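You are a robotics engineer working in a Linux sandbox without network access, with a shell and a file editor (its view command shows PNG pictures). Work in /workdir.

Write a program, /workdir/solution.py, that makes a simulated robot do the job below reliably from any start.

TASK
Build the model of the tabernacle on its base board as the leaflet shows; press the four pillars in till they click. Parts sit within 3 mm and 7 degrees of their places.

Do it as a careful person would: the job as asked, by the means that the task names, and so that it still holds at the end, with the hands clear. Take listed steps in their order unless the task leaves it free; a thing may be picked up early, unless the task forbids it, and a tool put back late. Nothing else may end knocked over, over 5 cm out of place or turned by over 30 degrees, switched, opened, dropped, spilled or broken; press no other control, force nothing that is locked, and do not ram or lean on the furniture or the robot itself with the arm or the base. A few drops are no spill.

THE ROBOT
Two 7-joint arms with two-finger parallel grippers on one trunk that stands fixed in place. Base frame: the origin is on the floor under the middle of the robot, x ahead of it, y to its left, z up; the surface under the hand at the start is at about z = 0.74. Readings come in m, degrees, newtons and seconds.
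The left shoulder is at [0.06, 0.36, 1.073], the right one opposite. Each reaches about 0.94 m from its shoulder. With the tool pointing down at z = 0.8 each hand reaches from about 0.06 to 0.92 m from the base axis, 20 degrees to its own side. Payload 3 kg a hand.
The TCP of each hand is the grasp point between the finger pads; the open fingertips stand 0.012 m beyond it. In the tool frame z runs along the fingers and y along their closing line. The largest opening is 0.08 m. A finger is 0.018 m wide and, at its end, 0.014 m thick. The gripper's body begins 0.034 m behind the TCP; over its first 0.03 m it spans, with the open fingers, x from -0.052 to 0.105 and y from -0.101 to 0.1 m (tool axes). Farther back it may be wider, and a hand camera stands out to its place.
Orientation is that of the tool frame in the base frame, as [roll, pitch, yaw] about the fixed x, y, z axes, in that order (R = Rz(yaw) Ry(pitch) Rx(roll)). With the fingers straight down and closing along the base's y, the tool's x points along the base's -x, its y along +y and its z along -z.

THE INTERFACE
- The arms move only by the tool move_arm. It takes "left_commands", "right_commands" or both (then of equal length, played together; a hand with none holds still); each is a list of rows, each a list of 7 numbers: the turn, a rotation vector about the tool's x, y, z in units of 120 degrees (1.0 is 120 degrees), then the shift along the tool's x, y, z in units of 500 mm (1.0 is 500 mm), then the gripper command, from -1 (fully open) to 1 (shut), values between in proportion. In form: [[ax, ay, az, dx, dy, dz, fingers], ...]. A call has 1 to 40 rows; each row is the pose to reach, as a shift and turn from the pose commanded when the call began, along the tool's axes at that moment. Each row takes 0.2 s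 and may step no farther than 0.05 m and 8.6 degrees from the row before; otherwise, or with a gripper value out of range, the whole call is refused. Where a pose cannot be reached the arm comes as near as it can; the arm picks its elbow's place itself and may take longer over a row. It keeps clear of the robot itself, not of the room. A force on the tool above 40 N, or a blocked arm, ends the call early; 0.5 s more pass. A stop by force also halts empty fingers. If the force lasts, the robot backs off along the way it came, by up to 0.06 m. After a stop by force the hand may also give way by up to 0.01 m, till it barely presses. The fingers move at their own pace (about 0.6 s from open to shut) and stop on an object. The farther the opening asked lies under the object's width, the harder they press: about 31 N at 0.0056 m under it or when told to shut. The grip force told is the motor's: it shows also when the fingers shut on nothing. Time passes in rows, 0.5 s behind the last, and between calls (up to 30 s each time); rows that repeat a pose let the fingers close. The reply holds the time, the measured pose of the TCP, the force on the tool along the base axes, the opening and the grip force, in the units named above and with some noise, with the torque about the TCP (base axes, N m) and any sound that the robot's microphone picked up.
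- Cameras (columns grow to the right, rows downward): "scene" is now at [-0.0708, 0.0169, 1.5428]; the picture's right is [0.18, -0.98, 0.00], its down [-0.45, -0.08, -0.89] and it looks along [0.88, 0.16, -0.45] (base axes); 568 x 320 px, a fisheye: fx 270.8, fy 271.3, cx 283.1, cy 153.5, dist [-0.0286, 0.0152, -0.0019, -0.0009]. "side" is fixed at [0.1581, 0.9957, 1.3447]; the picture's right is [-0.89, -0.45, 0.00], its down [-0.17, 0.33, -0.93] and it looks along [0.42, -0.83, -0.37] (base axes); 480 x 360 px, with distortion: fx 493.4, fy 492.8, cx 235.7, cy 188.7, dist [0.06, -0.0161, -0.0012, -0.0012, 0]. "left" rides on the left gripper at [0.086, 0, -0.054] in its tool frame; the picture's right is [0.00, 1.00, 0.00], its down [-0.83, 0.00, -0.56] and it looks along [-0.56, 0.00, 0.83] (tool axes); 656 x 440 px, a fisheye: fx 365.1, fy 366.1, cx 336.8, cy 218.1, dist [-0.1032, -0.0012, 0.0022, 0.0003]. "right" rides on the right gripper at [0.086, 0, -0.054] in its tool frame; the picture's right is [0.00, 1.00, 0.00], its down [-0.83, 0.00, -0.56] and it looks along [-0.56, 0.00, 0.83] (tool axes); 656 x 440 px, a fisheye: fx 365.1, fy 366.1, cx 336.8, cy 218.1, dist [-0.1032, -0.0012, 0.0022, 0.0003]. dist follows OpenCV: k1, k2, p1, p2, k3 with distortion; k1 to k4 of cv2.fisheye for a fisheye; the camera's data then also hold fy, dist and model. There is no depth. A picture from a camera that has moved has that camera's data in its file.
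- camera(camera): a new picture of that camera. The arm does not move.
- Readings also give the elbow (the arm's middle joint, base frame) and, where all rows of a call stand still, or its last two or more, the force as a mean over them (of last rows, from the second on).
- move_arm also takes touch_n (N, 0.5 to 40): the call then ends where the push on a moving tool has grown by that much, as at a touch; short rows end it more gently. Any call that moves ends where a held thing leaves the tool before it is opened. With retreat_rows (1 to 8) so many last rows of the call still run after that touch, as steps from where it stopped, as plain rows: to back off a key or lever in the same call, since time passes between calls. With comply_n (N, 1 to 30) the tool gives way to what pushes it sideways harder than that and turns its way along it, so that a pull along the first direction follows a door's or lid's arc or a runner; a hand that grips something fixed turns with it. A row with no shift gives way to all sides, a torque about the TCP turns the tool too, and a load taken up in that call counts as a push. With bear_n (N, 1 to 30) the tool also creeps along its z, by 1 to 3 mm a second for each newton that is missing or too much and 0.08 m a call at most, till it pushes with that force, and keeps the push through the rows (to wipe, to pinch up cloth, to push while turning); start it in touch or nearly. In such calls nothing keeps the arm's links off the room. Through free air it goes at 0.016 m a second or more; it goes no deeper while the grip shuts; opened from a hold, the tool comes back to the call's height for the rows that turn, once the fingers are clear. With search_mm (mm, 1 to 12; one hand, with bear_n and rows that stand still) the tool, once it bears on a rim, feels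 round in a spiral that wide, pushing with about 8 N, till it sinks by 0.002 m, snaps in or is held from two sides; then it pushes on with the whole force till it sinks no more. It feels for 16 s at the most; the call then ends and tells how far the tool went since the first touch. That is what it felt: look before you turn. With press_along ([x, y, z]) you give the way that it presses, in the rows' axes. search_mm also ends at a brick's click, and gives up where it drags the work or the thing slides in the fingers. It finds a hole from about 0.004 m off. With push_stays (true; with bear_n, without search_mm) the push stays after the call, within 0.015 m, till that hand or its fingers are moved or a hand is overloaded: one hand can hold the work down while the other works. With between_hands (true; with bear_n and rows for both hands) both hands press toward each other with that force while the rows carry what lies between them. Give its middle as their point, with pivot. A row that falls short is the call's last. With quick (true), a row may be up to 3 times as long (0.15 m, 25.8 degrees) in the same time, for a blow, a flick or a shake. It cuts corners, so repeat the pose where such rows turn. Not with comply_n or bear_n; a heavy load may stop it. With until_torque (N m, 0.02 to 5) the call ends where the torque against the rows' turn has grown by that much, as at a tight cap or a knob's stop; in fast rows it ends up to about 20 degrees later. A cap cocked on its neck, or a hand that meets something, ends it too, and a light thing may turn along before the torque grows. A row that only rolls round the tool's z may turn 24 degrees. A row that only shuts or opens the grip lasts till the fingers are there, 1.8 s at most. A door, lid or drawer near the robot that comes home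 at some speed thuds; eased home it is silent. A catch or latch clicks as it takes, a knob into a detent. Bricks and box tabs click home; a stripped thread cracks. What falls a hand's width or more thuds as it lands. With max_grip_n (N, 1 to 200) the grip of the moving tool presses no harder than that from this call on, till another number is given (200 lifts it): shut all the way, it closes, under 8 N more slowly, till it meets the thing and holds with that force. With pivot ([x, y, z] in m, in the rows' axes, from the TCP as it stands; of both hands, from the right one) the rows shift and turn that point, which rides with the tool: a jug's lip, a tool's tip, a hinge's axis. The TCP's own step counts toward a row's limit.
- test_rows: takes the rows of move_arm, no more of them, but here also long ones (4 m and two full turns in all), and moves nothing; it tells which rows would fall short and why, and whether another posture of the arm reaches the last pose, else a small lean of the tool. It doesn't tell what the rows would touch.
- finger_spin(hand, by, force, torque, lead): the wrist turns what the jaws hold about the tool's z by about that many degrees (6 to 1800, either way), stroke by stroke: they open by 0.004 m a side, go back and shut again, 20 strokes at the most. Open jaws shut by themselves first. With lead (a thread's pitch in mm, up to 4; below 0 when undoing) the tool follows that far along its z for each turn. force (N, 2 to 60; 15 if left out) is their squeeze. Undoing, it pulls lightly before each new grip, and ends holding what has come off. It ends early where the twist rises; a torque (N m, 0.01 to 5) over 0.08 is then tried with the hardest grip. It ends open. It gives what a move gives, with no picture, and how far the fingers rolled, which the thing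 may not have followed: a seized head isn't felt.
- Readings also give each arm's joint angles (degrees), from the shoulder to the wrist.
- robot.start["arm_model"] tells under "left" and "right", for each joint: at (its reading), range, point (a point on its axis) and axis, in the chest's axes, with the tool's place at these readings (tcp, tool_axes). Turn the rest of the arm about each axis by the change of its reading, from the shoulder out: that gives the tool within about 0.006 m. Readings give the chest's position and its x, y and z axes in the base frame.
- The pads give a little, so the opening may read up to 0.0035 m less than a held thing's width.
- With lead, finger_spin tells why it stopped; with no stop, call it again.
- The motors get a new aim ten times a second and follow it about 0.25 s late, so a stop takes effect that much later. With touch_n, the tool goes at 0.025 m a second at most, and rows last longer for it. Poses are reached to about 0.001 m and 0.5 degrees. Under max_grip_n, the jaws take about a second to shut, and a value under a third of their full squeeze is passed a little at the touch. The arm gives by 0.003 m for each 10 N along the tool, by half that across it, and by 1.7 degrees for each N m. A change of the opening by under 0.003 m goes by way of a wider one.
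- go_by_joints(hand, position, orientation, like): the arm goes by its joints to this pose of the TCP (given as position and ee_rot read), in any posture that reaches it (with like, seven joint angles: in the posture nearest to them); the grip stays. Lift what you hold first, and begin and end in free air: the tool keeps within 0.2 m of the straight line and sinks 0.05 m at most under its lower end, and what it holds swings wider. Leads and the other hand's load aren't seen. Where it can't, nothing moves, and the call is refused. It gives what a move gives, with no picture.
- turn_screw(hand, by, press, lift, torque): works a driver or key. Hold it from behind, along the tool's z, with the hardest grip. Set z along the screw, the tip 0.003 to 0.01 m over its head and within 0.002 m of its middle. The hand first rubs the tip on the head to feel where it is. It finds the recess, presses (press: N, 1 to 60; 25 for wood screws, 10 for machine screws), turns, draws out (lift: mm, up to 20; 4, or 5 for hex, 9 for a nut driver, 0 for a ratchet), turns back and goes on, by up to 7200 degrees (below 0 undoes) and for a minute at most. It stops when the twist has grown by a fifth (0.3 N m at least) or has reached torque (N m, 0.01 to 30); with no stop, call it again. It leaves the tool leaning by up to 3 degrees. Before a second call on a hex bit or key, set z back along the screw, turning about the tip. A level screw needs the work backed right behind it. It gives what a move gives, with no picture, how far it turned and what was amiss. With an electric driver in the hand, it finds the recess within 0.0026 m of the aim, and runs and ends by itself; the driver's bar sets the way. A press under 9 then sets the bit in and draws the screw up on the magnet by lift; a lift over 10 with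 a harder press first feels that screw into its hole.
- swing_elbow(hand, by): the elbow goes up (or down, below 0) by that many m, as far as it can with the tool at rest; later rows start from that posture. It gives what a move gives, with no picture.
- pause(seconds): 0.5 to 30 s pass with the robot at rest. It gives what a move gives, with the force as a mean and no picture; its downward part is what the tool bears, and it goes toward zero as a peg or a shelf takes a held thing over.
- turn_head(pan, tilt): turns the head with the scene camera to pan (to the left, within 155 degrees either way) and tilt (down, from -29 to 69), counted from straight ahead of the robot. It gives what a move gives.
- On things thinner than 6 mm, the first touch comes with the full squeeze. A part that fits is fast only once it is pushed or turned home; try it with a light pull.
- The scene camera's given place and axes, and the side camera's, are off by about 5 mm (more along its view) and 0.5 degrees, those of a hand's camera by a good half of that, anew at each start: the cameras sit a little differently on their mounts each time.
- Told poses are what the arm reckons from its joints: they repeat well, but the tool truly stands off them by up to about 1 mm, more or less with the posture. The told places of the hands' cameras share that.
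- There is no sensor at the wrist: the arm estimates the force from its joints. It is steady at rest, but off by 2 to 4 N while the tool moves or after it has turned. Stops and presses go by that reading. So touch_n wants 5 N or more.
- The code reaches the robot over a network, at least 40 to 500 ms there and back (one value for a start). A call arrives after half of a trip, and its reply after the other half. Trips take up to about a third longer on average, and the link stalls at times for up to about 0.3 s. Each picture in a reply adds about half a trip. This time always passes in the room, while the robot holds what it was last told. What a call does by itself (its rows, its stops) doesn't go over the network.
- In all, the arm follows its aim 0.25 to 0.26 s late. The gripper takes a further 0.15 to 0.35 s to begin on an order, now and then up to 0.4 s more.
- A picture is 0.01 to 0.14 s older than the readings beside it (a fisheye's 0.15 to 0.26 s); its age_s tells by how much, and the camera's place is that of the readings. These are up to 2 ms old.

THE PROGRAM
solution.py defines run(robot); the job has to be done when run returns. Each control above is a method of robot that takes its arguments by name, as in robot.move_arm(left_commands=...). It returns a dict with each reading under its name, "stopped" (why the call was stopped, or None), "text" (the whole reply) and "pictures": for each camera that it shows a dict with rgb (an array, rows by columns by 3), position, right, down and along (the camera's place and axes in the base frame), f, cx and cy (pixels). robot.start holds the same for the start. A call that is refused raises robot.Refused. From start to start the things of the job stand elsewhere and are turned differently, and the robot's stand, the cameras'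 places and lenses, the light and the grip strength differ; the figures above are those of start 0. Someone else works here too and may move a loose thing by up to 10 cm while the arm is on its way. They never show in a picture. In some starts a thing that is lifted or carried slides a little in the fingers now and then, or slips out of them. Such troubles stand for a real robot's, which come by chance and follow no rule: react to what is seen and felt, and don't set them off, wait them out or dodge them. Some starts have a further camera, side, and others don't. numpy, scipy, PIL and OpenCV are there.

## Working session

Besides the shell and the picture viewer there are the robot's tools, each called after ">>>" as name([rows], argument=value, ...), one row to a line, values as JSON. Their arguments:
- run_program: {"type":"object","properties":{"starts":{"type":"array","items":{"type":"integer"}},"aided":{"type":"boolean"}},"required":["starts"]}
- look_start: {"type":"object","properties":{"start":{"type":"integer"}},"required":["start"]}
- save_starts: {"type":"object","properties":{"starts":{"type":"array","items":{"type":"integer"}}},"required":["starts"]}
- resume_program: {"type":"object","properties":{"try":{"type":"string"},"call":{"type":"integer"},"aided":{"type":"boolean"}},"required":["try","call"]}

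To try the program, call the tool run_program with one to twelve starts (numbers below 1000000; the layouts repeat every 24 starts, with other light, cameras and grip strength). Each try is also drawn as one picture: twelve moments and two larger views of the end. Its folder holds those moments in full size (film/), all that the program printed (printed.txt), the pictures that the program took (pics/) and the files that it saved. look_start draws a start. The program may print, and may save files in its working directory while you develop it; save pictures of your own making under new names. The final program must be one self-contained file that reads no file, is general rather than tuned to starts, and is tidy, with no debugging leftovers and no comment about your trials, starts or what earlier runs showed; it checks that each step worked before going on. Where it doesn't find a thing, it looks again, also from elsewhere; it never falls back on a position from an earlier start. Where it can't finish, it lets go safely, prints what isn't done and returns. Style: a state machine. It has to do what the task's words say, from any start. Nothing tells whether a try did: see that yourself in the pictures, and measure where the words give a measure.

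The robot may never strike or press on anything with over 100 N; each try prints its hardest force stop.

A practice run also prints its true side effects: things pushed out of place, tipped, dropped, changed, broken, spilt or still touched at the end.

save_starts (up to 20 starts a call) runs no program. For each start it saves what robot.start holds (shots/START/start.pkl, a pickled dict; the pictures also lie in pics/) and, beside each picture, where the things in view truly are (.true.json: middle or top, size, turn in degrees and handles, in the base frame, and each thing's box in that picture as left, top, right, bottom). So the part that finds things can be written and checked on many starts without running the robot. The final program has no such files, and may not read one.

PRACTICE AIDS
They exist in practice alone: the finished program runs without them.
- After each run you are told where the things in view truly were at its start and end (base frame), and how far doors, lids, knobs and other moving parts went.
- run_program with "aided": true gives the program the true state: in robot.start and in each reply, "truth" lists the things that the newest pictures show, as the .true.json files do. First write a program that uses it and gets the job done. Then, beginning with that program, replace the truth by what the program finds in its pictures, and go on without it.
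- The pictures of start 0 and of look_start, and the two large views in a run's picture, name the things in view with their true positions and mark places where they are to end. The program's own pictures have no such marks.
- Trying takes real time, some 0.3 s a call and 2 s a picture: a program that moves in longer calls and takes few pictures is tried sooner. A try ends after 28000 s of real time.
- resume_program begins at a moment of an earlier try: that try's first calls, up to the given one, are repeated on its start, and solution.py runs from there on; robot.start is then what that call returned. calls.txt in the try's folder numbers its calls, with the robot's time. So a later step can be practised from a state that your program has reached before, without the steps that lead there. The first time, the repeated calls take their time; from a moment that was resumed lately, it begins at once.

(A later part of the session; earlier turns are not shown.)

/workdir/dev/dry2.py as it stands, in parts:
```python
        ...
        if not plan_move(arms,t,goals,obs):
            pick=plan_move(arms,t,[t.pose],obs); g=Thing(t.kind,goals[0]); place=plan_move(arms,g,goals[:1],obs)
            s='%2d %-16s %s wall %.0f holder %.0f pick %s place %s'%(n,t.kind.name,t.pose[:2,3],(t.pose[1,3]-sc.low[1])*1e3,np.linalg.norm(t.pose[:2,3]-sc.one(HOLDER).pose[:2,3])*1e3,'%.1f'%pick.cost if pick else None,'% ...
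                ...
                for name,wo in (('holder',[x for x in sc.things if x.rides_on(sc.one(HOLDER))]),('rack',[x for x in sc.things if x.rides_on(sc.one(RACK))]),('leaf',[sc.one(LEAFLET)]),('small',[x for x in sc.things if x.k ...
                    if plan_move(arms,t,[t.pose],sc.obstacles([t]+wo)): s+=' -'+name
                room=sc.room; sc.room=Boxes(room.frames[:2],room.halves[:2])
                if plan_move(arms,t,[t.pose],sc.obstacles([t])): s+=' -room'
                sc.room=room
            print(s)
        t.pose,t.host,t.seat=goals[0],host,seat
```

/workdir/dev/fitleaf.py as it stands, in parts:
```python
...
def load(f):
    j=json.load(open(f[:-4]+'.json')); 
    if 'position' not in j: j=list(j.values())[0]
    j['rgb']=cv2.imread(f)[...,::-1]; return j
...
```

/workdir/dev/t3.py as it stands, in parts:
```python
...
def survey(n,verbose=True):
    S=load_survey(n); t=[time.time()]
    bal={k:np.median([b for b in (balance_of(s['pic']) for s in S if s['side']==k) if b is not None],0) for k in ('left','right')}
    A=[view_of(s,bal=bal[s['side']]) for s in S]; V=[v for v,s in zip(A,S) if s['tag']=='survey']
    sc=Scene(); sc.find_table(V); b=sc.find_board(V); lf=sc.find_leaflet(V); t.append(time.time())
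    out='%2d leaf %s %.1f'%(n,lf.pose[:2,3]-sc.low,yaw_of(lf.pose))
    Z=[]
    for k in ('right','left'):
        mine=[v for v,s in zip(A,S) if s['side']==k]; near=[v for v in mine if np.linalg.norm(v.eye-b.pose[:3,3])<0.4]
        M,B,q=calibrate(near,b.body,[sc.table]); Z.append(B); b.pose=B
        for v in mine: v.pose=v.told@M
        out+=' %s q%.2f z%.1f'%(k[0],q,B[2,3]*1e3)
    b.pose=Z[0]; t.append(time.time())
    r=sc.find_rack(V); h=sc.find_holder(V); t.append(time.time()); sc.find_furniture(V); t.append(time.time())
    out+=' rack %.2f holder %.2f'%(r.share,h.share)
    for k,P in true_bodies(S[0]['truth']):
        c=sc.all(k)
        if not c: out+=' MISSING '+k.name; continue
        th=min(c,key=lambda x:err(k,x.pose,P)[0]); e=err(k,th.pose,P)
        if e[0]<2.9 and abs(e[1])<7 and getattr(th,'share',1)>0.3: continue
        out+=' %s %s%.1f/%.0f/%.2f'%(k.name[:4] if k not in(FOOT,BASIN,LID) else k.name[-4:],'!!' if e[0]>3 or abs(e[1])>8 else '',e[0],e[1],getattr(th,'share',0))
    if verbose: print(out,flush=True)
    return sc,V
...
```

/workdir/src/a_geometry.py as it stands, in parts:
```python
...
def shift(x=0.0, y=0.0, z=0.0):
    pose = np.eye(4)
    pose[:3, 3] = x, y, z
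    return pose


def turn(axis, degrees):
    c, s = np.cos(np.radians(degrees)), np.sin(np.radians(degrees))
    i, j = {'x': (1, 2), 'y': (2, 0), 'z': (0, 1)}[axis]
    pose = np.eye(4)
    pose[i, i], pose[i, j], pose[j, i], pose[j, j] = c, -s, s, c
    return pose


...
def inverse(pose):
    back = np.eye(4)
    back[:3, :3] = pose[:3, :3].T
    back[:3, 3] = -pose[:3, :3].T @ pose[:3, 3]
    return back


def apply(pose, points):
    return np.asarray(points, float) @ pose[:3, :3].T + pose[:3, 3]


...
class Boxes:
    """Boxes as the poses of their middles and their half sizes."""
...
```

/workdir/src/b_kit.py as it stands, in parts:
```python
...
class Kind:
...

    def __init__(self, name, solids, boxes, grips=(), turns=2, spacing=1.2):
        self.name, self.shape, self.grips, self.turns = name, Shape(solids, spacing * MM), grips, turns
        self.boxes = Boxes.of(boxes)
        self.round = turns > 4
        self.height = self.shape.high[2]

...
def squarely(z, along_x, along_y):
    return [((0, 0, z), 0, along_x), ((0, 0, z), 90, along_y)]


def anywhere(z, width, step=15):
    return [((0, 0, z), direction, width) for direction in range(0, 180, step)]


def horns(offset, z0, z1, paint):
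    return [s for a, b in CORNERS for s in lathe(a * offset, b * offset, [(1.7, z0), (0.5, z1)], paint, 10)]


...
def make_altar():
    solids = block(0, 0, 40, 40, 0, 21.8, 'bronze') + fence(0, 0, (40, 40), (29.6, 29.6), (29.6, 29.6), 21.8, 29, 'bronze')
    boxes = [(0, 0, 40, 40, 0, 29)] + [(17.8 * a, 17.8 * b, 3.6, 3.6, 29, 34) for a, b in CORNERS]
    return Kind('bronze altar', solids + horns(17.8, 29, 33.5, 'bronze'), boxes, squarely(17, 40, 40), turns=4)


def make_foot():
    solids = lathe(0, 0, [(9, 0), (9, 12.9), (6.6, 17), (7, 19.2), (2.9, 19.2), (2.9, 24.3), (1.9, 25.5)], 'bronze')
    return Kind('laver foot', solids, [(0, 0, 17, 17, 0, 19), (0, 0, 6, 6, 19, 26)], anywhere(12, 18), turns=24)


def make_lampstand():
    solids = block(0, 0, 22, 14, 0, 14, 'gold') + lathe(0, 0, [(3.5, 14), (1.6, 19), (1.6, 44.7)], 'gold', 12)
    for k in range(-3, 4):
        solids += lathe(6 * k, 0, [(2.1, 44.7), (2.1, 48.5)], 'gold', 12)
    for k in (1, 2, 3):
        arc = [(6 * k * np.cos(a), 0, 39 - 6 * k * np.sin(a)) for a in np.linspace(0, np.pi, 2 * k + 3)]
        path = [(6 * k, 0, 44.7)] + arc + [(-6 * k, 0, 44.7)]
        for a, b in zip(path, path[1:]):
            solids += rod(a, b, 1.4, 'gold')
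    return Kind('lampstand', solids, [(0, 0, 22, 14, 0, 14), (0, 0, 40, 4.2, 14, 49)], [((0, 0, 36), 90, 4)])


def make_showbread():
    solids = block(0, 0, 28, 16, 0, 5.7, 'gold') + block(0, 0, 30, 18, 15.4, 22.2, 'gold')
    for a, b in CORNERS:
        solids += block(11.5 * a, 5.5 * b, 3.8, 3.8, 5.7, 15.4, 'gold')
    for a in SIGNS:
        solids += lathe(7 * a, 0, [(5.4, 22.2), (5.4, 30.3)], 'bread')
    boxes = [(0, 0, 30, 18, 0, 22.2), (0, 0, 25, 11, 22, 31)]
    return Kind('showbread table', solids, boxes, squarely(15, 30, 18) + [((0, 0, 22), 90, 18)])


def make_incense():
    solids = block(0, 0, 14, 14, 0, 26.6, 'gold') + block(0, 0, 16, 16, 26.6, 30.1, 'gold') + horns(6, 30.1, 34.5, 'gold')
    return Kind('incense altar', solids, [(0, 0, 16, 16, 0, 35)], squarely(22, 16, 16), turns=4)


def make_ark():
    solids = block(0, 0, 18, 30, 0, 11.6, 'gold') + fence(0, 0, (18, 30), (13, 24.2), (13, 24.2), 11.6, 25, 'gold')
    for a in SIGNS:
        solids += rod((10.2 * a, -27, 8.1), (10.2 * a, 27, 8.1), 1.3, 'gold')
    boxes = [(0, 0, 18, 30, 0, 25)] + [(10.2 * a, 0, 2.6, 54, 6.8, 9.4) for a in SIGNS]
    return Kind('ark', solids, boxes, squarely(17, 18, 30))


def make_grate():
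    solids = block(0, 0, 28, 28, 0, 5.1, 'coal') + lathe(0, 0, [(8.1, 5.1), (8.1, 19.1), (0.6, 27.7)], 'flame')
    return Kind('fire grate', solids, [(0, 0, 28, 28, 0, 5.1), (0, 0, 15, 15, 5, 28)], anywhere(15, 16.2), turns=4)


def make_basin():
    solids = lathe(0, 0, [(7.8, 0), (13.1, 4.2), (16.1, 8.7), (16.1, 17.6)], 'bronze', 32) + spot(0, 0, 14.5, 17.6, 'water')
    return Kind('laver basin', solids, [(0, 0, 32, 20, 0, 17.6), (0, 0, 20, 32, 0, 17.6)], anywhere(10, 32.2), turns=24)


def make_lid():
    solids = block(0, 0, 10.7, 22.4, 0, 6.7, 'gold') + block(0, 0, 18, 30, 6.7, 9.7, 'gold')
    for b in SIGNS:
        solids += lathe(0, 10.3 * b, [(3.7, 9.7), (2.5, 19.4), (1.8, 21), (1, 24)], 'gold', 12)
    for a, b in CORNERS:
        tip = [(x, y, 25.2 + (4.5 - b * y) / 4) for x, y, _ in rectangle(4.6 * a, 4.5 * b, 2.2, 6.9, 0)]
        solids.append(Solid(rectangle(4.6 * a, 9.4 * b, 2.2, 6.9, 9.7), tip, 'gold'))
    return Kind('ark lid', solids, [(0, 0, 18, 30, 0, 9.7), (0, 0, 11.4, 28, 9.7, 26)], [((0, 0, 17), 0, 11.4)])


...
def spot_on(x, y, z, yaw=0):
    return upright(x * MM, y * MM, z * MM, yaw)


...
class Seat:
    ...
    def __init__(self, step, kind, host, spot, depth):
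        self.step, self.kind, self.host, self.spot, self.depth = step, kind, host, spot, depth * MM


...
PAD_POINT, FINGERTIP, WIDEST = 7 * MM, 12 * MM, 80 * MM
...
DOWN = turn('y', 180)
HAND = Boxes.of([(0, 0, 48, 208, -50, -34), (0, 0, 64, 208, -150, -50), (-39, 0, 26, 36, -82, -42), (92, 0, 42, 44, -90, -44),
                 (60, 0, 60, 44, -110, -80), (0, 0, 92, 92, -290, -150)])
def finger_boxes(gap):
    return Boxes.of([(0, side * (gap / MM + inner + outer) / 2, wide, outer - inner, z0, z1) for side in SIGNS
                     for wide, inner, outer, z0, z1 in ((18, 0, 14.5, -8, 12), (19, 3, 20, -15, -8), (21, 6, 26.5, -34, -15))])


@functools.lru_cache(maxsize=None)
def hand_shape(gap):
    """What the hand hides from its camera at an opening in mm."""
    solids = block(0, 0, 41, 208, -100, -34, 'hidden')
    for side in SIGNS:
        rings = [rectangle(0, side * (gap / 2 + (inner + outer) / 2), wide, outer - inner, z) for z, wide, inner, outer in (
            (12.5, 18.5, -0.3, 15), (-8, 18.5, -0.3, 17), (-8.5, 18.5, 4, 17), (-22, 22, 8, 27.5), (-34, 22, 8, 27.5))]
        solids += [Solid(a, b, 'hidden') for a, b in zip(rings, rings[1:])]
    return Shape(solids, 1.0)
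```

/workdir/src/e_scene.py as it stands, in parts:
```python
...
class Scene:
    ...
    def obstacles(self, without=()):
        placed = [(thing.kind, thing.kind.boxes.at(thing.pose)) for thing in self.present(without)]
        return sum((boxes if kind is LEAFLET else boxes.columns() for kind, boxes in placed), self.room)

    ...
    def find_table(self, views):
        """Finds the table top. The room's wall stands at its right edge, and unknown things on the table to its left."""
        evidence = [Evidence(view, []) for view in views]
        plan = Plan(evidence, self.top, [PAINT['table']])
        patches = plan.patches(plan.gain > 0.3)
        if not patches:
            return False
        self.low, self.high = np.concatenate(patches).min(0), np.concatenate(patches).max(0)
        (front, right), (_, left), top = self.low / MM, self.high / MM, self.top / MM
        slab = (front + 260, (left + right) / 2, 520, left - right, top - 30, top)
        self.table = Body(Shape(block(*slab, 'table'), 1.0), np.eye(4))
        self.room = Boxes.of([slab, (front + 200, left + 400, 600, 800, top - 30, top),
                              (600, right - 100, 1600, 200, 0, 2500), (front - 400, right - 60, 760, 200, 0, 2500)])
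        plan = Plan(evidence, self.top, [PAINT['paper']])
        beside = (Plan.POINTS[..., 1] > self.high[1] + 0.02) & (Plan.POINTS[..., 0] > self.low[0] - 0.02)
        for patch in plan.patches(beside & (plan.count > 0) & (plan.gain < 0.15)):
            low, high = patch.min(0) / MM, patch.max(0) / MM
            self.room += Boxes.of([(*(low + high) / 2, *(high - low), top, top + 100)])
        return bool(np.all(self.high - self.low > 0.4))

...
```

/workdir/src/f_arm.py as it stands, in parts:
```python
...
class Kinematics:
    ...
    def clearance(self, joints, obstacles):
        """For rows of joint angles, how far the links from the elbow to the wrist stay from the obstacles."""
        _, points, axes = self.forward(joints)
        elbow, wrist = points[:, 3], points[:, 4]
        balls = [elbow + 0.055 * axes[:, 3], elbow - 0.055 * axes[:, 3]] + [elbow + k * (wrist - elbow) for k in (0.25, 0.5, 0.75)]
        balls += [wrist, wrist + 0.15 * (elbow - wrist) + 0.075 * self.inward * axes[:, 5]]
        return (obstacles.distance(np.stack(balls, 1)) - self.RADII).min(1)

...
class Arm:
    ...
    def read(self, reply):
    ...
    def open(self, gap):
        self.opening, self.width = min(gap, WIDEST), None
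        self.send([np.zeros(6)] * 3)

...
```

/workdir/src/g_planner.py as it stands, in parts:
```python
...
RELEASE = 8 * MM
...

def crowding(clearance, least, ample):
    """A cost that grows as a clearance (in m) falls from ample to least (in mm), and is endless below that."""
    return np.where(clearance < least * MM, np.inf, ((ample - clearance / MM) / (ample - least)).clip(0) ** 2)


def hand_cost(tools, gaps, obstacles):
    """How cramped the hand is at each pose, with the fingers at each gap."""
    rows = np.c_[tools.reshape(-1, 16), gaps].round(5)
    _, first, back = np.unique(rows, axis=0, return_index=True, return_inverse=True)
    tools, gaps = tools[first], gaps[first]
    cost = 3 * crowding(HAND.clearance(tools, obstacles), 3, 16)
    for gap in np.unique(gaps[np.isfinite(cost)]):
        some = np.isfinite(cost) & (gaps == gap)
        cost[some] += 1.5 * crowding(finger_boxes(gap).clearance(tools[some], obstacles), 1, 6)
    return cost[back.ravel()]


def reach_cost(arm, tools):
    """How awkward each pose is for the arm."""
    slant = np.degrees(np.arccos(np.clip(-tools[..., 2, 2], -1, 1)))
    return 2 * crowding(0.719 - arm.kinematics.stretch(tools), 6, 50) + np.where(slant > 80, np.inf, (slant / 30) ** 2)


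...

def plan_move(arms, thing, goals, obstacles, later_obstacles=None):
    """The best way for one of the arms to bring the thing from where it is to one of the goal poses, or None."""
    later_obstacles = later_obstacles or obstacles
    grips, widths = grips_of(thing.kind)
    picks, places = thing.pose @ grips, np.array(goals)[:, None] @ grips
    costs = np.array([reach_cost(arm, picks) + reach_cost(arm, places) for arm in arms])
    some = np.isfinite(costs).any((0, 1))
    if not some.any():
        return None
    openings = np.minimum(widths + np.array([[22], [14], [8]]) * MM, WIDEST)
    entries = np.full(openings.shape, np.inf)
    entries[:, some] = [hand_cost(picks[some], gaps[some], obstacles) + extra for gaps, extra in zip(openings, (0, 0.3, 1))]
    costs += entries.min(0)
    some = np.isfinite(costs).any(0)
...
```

View /workdir/v/a.png

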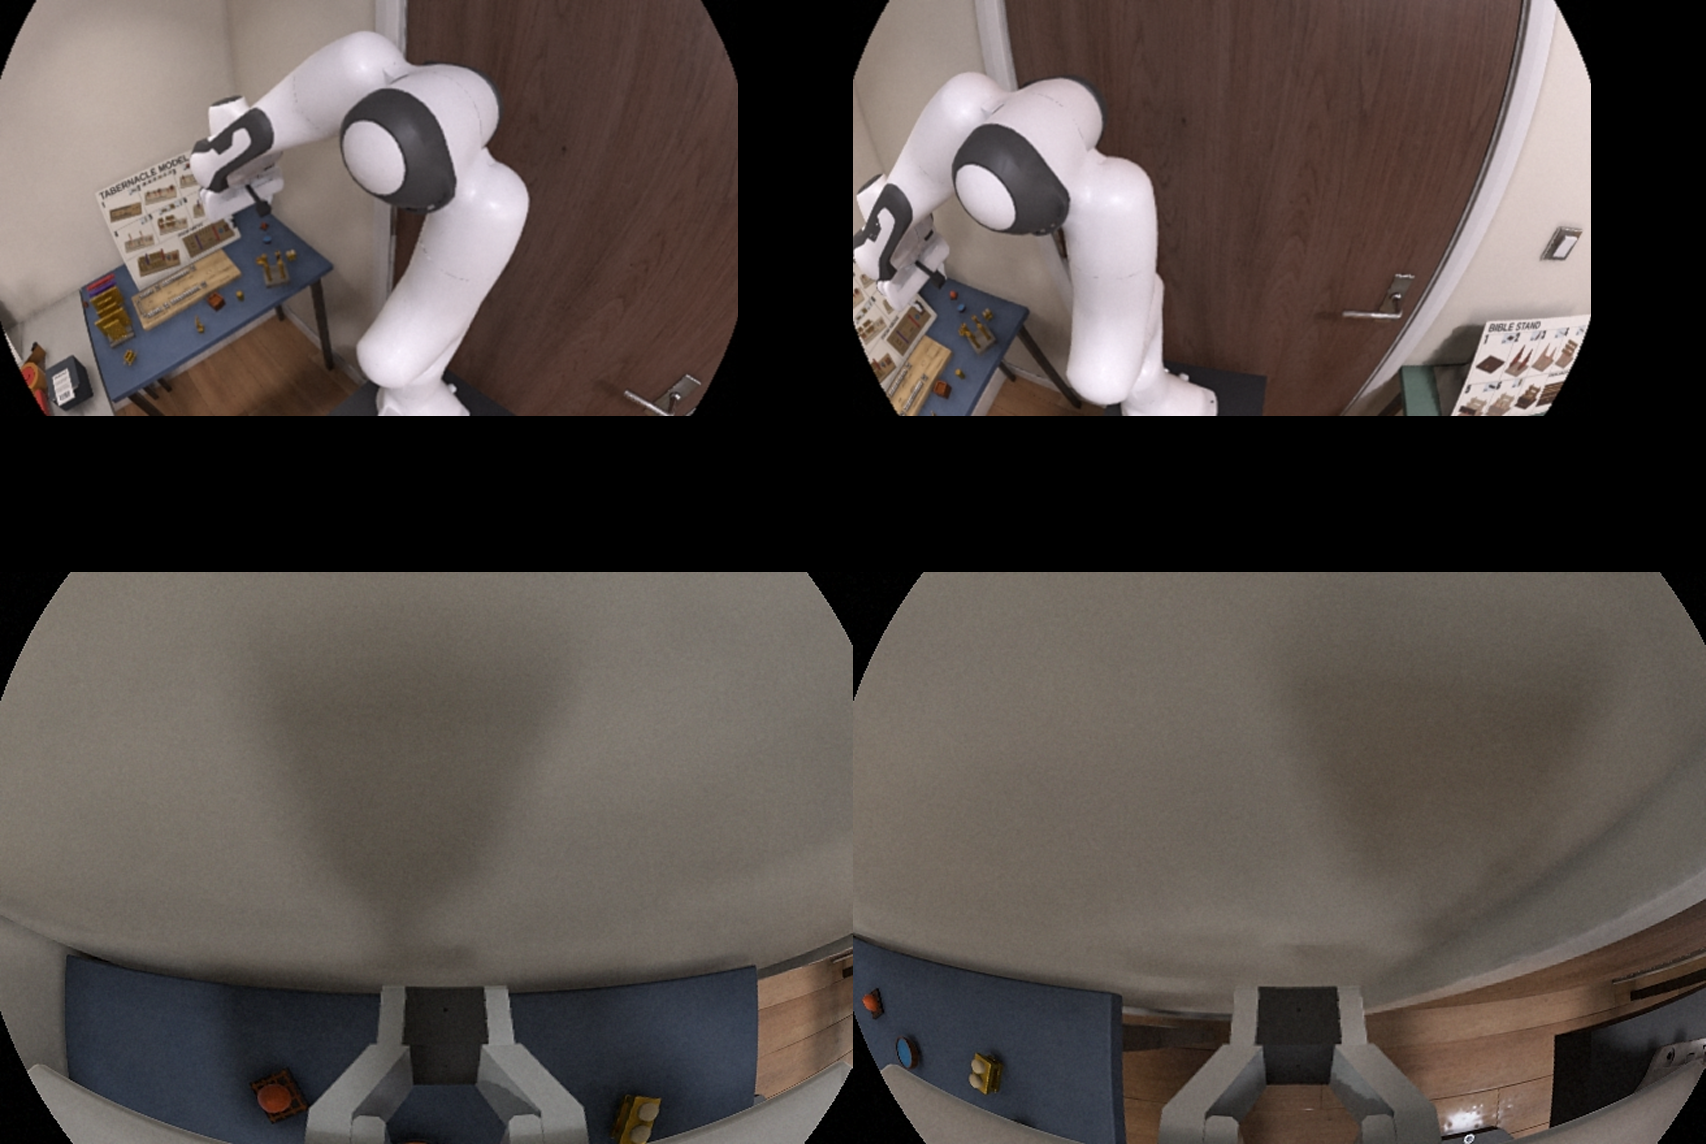

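```bash
cd /workdir && python - <<'EOF'
s=open('src/e_scene.py').read()
s=s.replace("(600, right - 100, 1600, 200, 0, 2500), (front - 400, right - 60, 760, 200, 0, 2500)])","(600, right - 106, 1600, 200, 0, 2500), (front - 500, right - 70, 740, 200, 0, 2500),\n                              (front + 625, 0, 200, 2000, 0, 2500)])")
open('src/e_scene.py','w').write(s)
s=open('src/g_planner.py').read()
a=s.index("@functools.lru_cache(maxsize=None)\ndef grips_of"); b=s.index("def crowding")
s=s[:a]+'''@functools.lru_cache(maxsize=None)
def grips_of(kind, rough):
    """The tool's poses in a kind's frame that hold it and otherwise keep off it, with their widths and their costs.

    Rough grips take it from any side and also askew. They do for fetching it out of a corner, not for fitting it in.
    """
    grips = [(spot_on(*point, direction - 90), width * MM, 0.0) for point, direction, width in kind.grips]
    for direction, (roll, z) in itertools.product(range(0, 180, 10), kind.rough if rough else ()):
        centre = spot_on(0, 0, z, direction - 90) @ turn('x', roll)
        near = [solid.corners for solid in kind.shape.solids if -6 < solid.corners[:, 2].max() / MM - z]
        grips.append((centre, np.ptp(apply(inverse(centre), np.concatenate(near))[:, 1]), 2.0 + abs(roll) / 6))
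    rows = []
    for centre, width, cost in grips:
        orbit = np.array([centre @ turn('y', tilt) @ DOWN @ turn('z', flip) @ shift(z=-PAD_POINT)
                          for tilt in np.arange(0, 360, 5) for flip in (0, 180)])
        free = HAND.clearance(orbit, kind.boxes) > 3 * MM
        free &= finger_boxes(width + RELEASE).clearance(orbit, kind.boxes) > 0.3 * MM
        rows += [(pose, width, cost) for pose in orbit[free]]
    return tuple(np.array(column) for column in zip(*rows))


'''+s[b:]
s=s.replace("def plan_move(arms, thing, goals, obstacles, later_obstacles=None):","def plan_move(arms, thing, goals, obstacles, later_obstacles=None, rough=False):")
s=s.replace("grips, widths = grips_of(thing.kind)","grips, widths, extras = grips_of(thing.kind, rough)")
s=s.replace("reach_cost(arm, picks) + reach_cost(arm, places) for arm in arms])","reach_cost(arm, picks) + reach_cost(arm, places) for arm in arms]) + extras")
s=s.replace('''    rows = np.c_[tools.reshape(-1, 16), gaps].round(5)
''','''    gaps = np.ceil(gaps / (2 * MM)) * 2 * MM
    rows = np.c_[tools.reshape(-1, 16), gaps].round(5)
''')
open('src/g_planner.py','w').write(s)
s=open('src/b_kit.py').read()
s=s.replace("def __init__(self, name, solids, boxes, grips=(), turns=2, spacing=1.2):","def __init__(self, name, solids, boxes, grips=(), rough=(), turns=2, spacing=1.2):")
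s=s.replace("        self.boxes = Boxes.of(boxes)\n","        self.boxes, self.rough = Boxes.of(boxes), rough\n")
s=s.replace("squarely(17, 40, 40), turns=4)","squarely(17, 40, 40), askew(22), turns=4)")
s=s.replace("anywhere(12, 18), turns=24)","anywhere(12, 18), askew(13), turns=24)")
s=s.replace("[((0, 0, 36), 90, 4)])","[((0, 0, 36), 90, 4)], [(0, 40)])")
s=s.replace("squarely(15, 30, 18) + [((0, 0, 22), 90, 18)])","squarely(15, 30, 18) + [((0, 0, 22), 90, 18)], [(0, 21)])")
s=s.replace("squarely(22, 16, 16), turns=4)","squarely(22, 16, 16), [(0, 26)], turns=4)")
s=s.replace("squarely(17, 18, 30))","squarely(17, 18, 30), askew(21))")
s=s.replace("anywhere(15, 16.2), turns=4)","anywhere(15, 16.2), askew(16), turns=4)")
s=s.replace("anywhere(10, 32.2), turns=24)","anywhere(10, 32.2), askew(14), turns=24)")
s=s.replace("[((0, 0, 17), 0, 11.4)])","[((0, 0, 17), 0, 11.4)], [(0, 11), (0, 19)])")
s=s.replace('''def horns(''','''def askew(z):
    return [(roll, z) for roll in (-20, -10, 0, 10, 20)]


def horns(''')
open('src/b_kit.py','w').write(s)
s=open('dev/t3.py').read()
s=s.replace("b.pose=Z[0]; t.append","b.pose=Z[0]; sc.find_table(V); t.append")
open('dev/t3.py','w').write(s)
s=open('dev/dry2.py').read()
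s=s.replace("pick=plan_move(arms,t,[t.pose],obs);","pick=plan_move(arms,t,[t.pose],obs,rough=True);").replace("sc.obstacles([t]+wo))","sc.obstacles([t]+wo),rough=True)").replace("sc.obstacles([t])): s+=","sc.obstacles([t]),rough=True): s+=")
s=s.replace("            print(s)","            if not pick or pick.cost>9: print(s)")
open('dev/dry2.py','w').write(s)
EOF
export OMP_NUM_THREADS=1 OPENBLAS_NUM_THREADS=1; (python dev/t3.py "range(0,12)" > /tmp/a.txt 2>&1 &  python dev/t3.py "range(12,24)" > /tmp/b.txt 2>&1; wait); grep -c leaf /tmp/a.txt /tmp/b.txt; python -c "
import pickle
print([(round(float(pickle.load(open('dev/scene%d.pkl'%n,'rb'))['low'][1]),3),round(float(pickle.load(open('dev/scene%d.pkl'%n,'rb'))['high'][1]-0.8),3)) for n in range(24)])"; time python dev/dry2.py
```

```text
/tmp/a.txt:12
/tmp/b.txt:12
[(-0.539, -0.535), (-0.587, -0.586), (-0.641, -0.637), (-0.515, -0.538), (-0.587, -0.586), (-0.638, -0.637), (-0.539, -0.535), (-0.635, -0.634), (-0.587, -0.586), (-0.59, -0.586), (-0.587, -0.583), (-0.539, -0.535), (-0.539, -0.538), (-0.59, -0.586), (-0.587, -0.586), (-0.59, -0.586), (-0.587, -0.586), (-0.59, -0.583), (-0.59, -0.583), (-0.587, -0.586), (-0.587, -0.583), (-0.59, -0.583), (-0.587, -0.586), (-0.59, -0.586)]
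 0 laver foot       [0.927 0.255] wall 794 holder 706 pick None place 2.0 -rack
 3 laver basin      [ 0.678 -0.484] wall 31 holder 112 pick None place 0.0 -holder -room
 5 laver foot       [0.666 0.146] wall 784 holder 633 pick None place 2.0 -rack -room
 5 fire grate       [ 0.584 -0.606] wall 32 holder 125 pick None place 1.3 -holder -room
 6 laver basin      [ 0.932 -0.442] wall 97 holder 321 pick None place 0.0 -leaf -room
 6 ark lid          [ 0.63  -0.493] wall 46 holder 115 pick None place 1.5 -holder -room
 7 laver basin      [ 0.703 -0.587] wall 48 holder 85 pick None place 0.0 -holder -room
11 laver basin      [ 0.878 -0.462] wall 77 holder 273 pick 9.4 place 0.0
13 showbread table  [ 0.671 -0.541] wall 49 holder 81 pick None place 0.2 -holder -room
16 laver basin      [ 0.905 -0.476] wall 111 holder 292 pick None place 0.0 -leaf -room
18 laver foot       [0.633 0.209] wall 799 holder 656 pick None place 2.2 -rack -room
18 ark lid          [ 0.63  -0.531] wall 59 holder 98 pick None place 0.3 -holder -room
19 bronze altar     [ 0.918 -0.475] wall 112 holder 298 pick None place 0.0 -leaf -room
19 laver foot       [0.862 0.121] wall 708 holder 622 pick None place 2.1 -rack
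19 fire grate       [ 0.589 -0.553] wall 34 holder 106 pick None place 1.3 -holder -room
20 showbread table  [ 0.572 -0.557] wall 30 holder 116 pick None place 0.2 -holder -room
21 laver basin      [ 0.613 -0.523] wall 67 holder 114 pick 9.8 place 0.0
real	1m7.376s
user	0m59.646s
sys	0m6.450s
```

```bash
cd /workdir; ls -la . src dev | head -120; wc -l src/*.py
```

```text
.:
total 60
drwxr-xr-x  9 agent agent 4096 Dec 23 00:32 .
drwxr-xr-x 22 root  root  4096 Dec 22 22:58 ..
drwxr-xr-x  2 agent agent 4096 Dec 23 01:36 dev
-rw-r--r--  1 agent agent  493 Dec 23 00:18 mont.py
drwxr-xr-x  2 agent agent 4096 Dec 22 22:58 pics
drwxr-xr-x 48 agent agent 4096 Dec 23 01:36 runs
drwxr-xr-x 26 agent agent 4096 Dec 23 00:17 shots
-rw-r--r--  1 agent agent 5706 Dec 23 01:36 solution.py
drwxr-xr-x  2 agent agent 4096 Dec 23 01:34 src
drwxr-xr-x  3 agent agent 4096 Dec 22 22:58 start0
-rw-r--r--  1 agent agent  505 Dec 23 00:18 tab.py
-rw-r--r--  1 agent agent  325 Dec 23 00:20 up.py
drwxr-xr-x  2 agent agent 4096 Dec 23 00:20 v

dev:
total 340
drwxr-xr-x 2 agent agent 4096 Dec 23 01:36 .
drwxr-xr-x 9 agent agent 4096 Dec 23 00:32 ..
-rw-r--r-- 1 agent agent 4914 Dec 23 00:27 base.py
-rw-r--r-- 1 agent agent  621 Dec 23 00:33 cal15.pkl
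-rw-r--r-- 1 agent agent 1984 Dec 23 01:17 colstat.py
-rw-r--r-- 1 agent agent  754 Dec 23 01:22 colstat2.py
-rw-r--r-- 1 agent agent 1721 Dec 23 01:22 colstat3.py
-rw-r--r-- 1 agent agent 1905 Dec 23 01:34 dry.py
-rw-r--r-- 1 agent agent 1390 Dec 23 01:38 dry2.py
-rw-r--r-- 1 agent agent  725 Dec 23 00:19 e1.py
-rw-r--r-- 1 agent agent  897 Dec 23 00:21 e2.py
-rw-r--r-- 1 agent agent 1645 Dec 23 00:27 e3.py
-rw-r--r-- 1 agent agent 2284 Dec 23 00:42 e4.py
-rw-r--r-- 1 agent agent 1732 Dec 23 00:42 e5.py
-rw-r--r-- 1 agent agent 2088 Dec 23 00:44 e6.py
-rw-r--r-- 1 agent agent 2373 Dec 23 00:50 e7.py
-rw-r--r-- 1 agent agent 1166 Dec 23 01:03 e8.py
-rw-r--r-- 1 agent agent  792 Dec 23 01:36 e9.py
-rw-r--r-- 1 agent agent 1983 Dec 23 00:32 fitboard.py
-rw-r--r-- 1 agent agent 1774 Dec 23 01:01 fitleaf.py
-rw-r--r-- 1 agent agent 2915 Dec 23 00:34 fitpart.py
-rw-r--r-- 1 agent agent 1007 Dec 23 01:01 fitpil.py
-rw-r--r-- 1 agent agent  805 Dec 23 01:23 handview.py
-rw-r--r-- 1 agent agent 1326 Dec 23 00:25 kin.py
-rw-r--r-- 1 agent agent 1707 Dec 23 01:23 lib.py
-rw-r--r-- 1 agent agent 1010 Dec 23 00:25 maps.py
-rw-r--r-- 1 agent agent 7689 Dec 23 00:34 models0.py
-rw-r--r-- 1 agent agent 5404 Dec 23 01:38 scene0.pkl
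-rw-r--r-- 1 agent agent 5556 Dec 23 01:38 scene1.pkl
-rw-r--r-- 1 agent agent 5708 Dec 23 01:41 scene10.pkl
-rw-r--r-- 1 agent agent 5404 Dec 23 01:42 scene11.pkl
-rw-r--r-- 1 agent agent 5404 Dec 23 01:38 scene12.pkl
-rw-r--r-- 1 agent agent 5708 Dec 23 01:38 scene13.pkl
-rw-r--r-- 1 agent agent 5556 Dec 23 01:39 scene14.pkl
-rw-r--r-- 1 agent agent 5556 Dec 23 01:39 scene15.pkl
-rw-r--r-- 1 agent agent 6012 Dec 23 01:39 scene16.pkl
-rw-r--r-- 1 agent agent 5708 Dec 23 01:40 scene17.pkl
-rw-r--r-- 1 agent agent 5556 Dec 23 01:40 scene18.pkl
-rw-r--r-- 1 agent agent 5708 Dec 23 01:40 scene19.pkl
-rw-r--r-- 1 agent agent 6012 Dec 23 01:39 scene2.pkl
-rw-r--r-- 1 agent agent 5556 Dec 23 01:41 scene20.pkl
-rw-r--r-- 1 agent agent 5708 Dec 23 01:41 scene21.pkl
-rw-r--r-- 1 agent agent 5708 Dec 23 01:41 scene22.pkl
-rw-r--r-- 1 agent agent 5860 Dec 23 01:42 scene23.pkl
-rw-r--r-- 1 agent agent 5404 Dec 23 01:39 scene3.pkl
-rw-r--r-- 1 agent agent 5556 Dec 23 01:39 scene4.pkl
-rw-r--r-- 1 agent agent 5860 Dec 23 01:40 scene5.pkl
-rw-r--r-- 1 agent agent 5404 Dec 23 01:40 scene6.pkl
-rw-r--r-- 1 agent agent 6167 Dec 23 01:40 scene7.pkl
-rw-r--r-- 1 agent agent 5556 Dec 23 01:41 scene8.pkl
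-rw-r--r-- 1 agent agent 5708 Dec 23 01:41 scene9.pkl
-rw-r--r-- 1 agent agent 1412 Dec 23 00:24 sheet.py
-rw-r--r-- 1 agent agent  599 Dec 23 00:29 sheet2.py
-rw-r--r-- 1 agent agent  565 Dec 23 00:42 show.py
-rw-r--r-- 1 agent agent  638 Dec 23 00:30 t1.py
-rw-r--r-- 1 agent agent  746 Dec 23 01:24 t2.py
-rw-r--r-- 1 agent agent 1985 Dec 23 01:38 t3.py
-rw-r--r-- 1 agent agent  878 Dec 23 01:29 t4.py
-rw-r--r-- 1 agent agent  902 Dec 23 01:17 truth.py

src:
total 80
drwxr-xr-x 2 agent agent  4096 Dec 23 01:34 .
drwxr-xr-x 9 agent agent  4096 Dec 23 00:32 ..
-rw-r--r-- 1 agent agent 11925 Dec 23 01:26 a_geometry.py
-rw-r--r-- 1 agent agent 11772 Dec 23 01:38 b_kit.py
-rw-r--r-- 1 agent agent 10861 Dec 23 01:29 c_edges.py
-rw-r--r-- 1 agent agent  8131 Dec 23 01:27 d_silhouettes.py
-rw-r--r-- 1 agent agent  7869 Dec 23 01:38 e_scene.py
-rw-r--r-- 1 agent agent  8432 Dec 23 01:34 f_arm.py
-rw-r--r-- 1 agent agent  6856 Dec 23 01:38 g_planner.py
  277 src/a_geometry.py
  239 src/b_kit.py
  191 src/c_edges.py
  149 src/d_silhouettes.py
  151 src/e_scene.py
  158 src/f_arm.py
  131 src/g_planner.py
 1296 total
```

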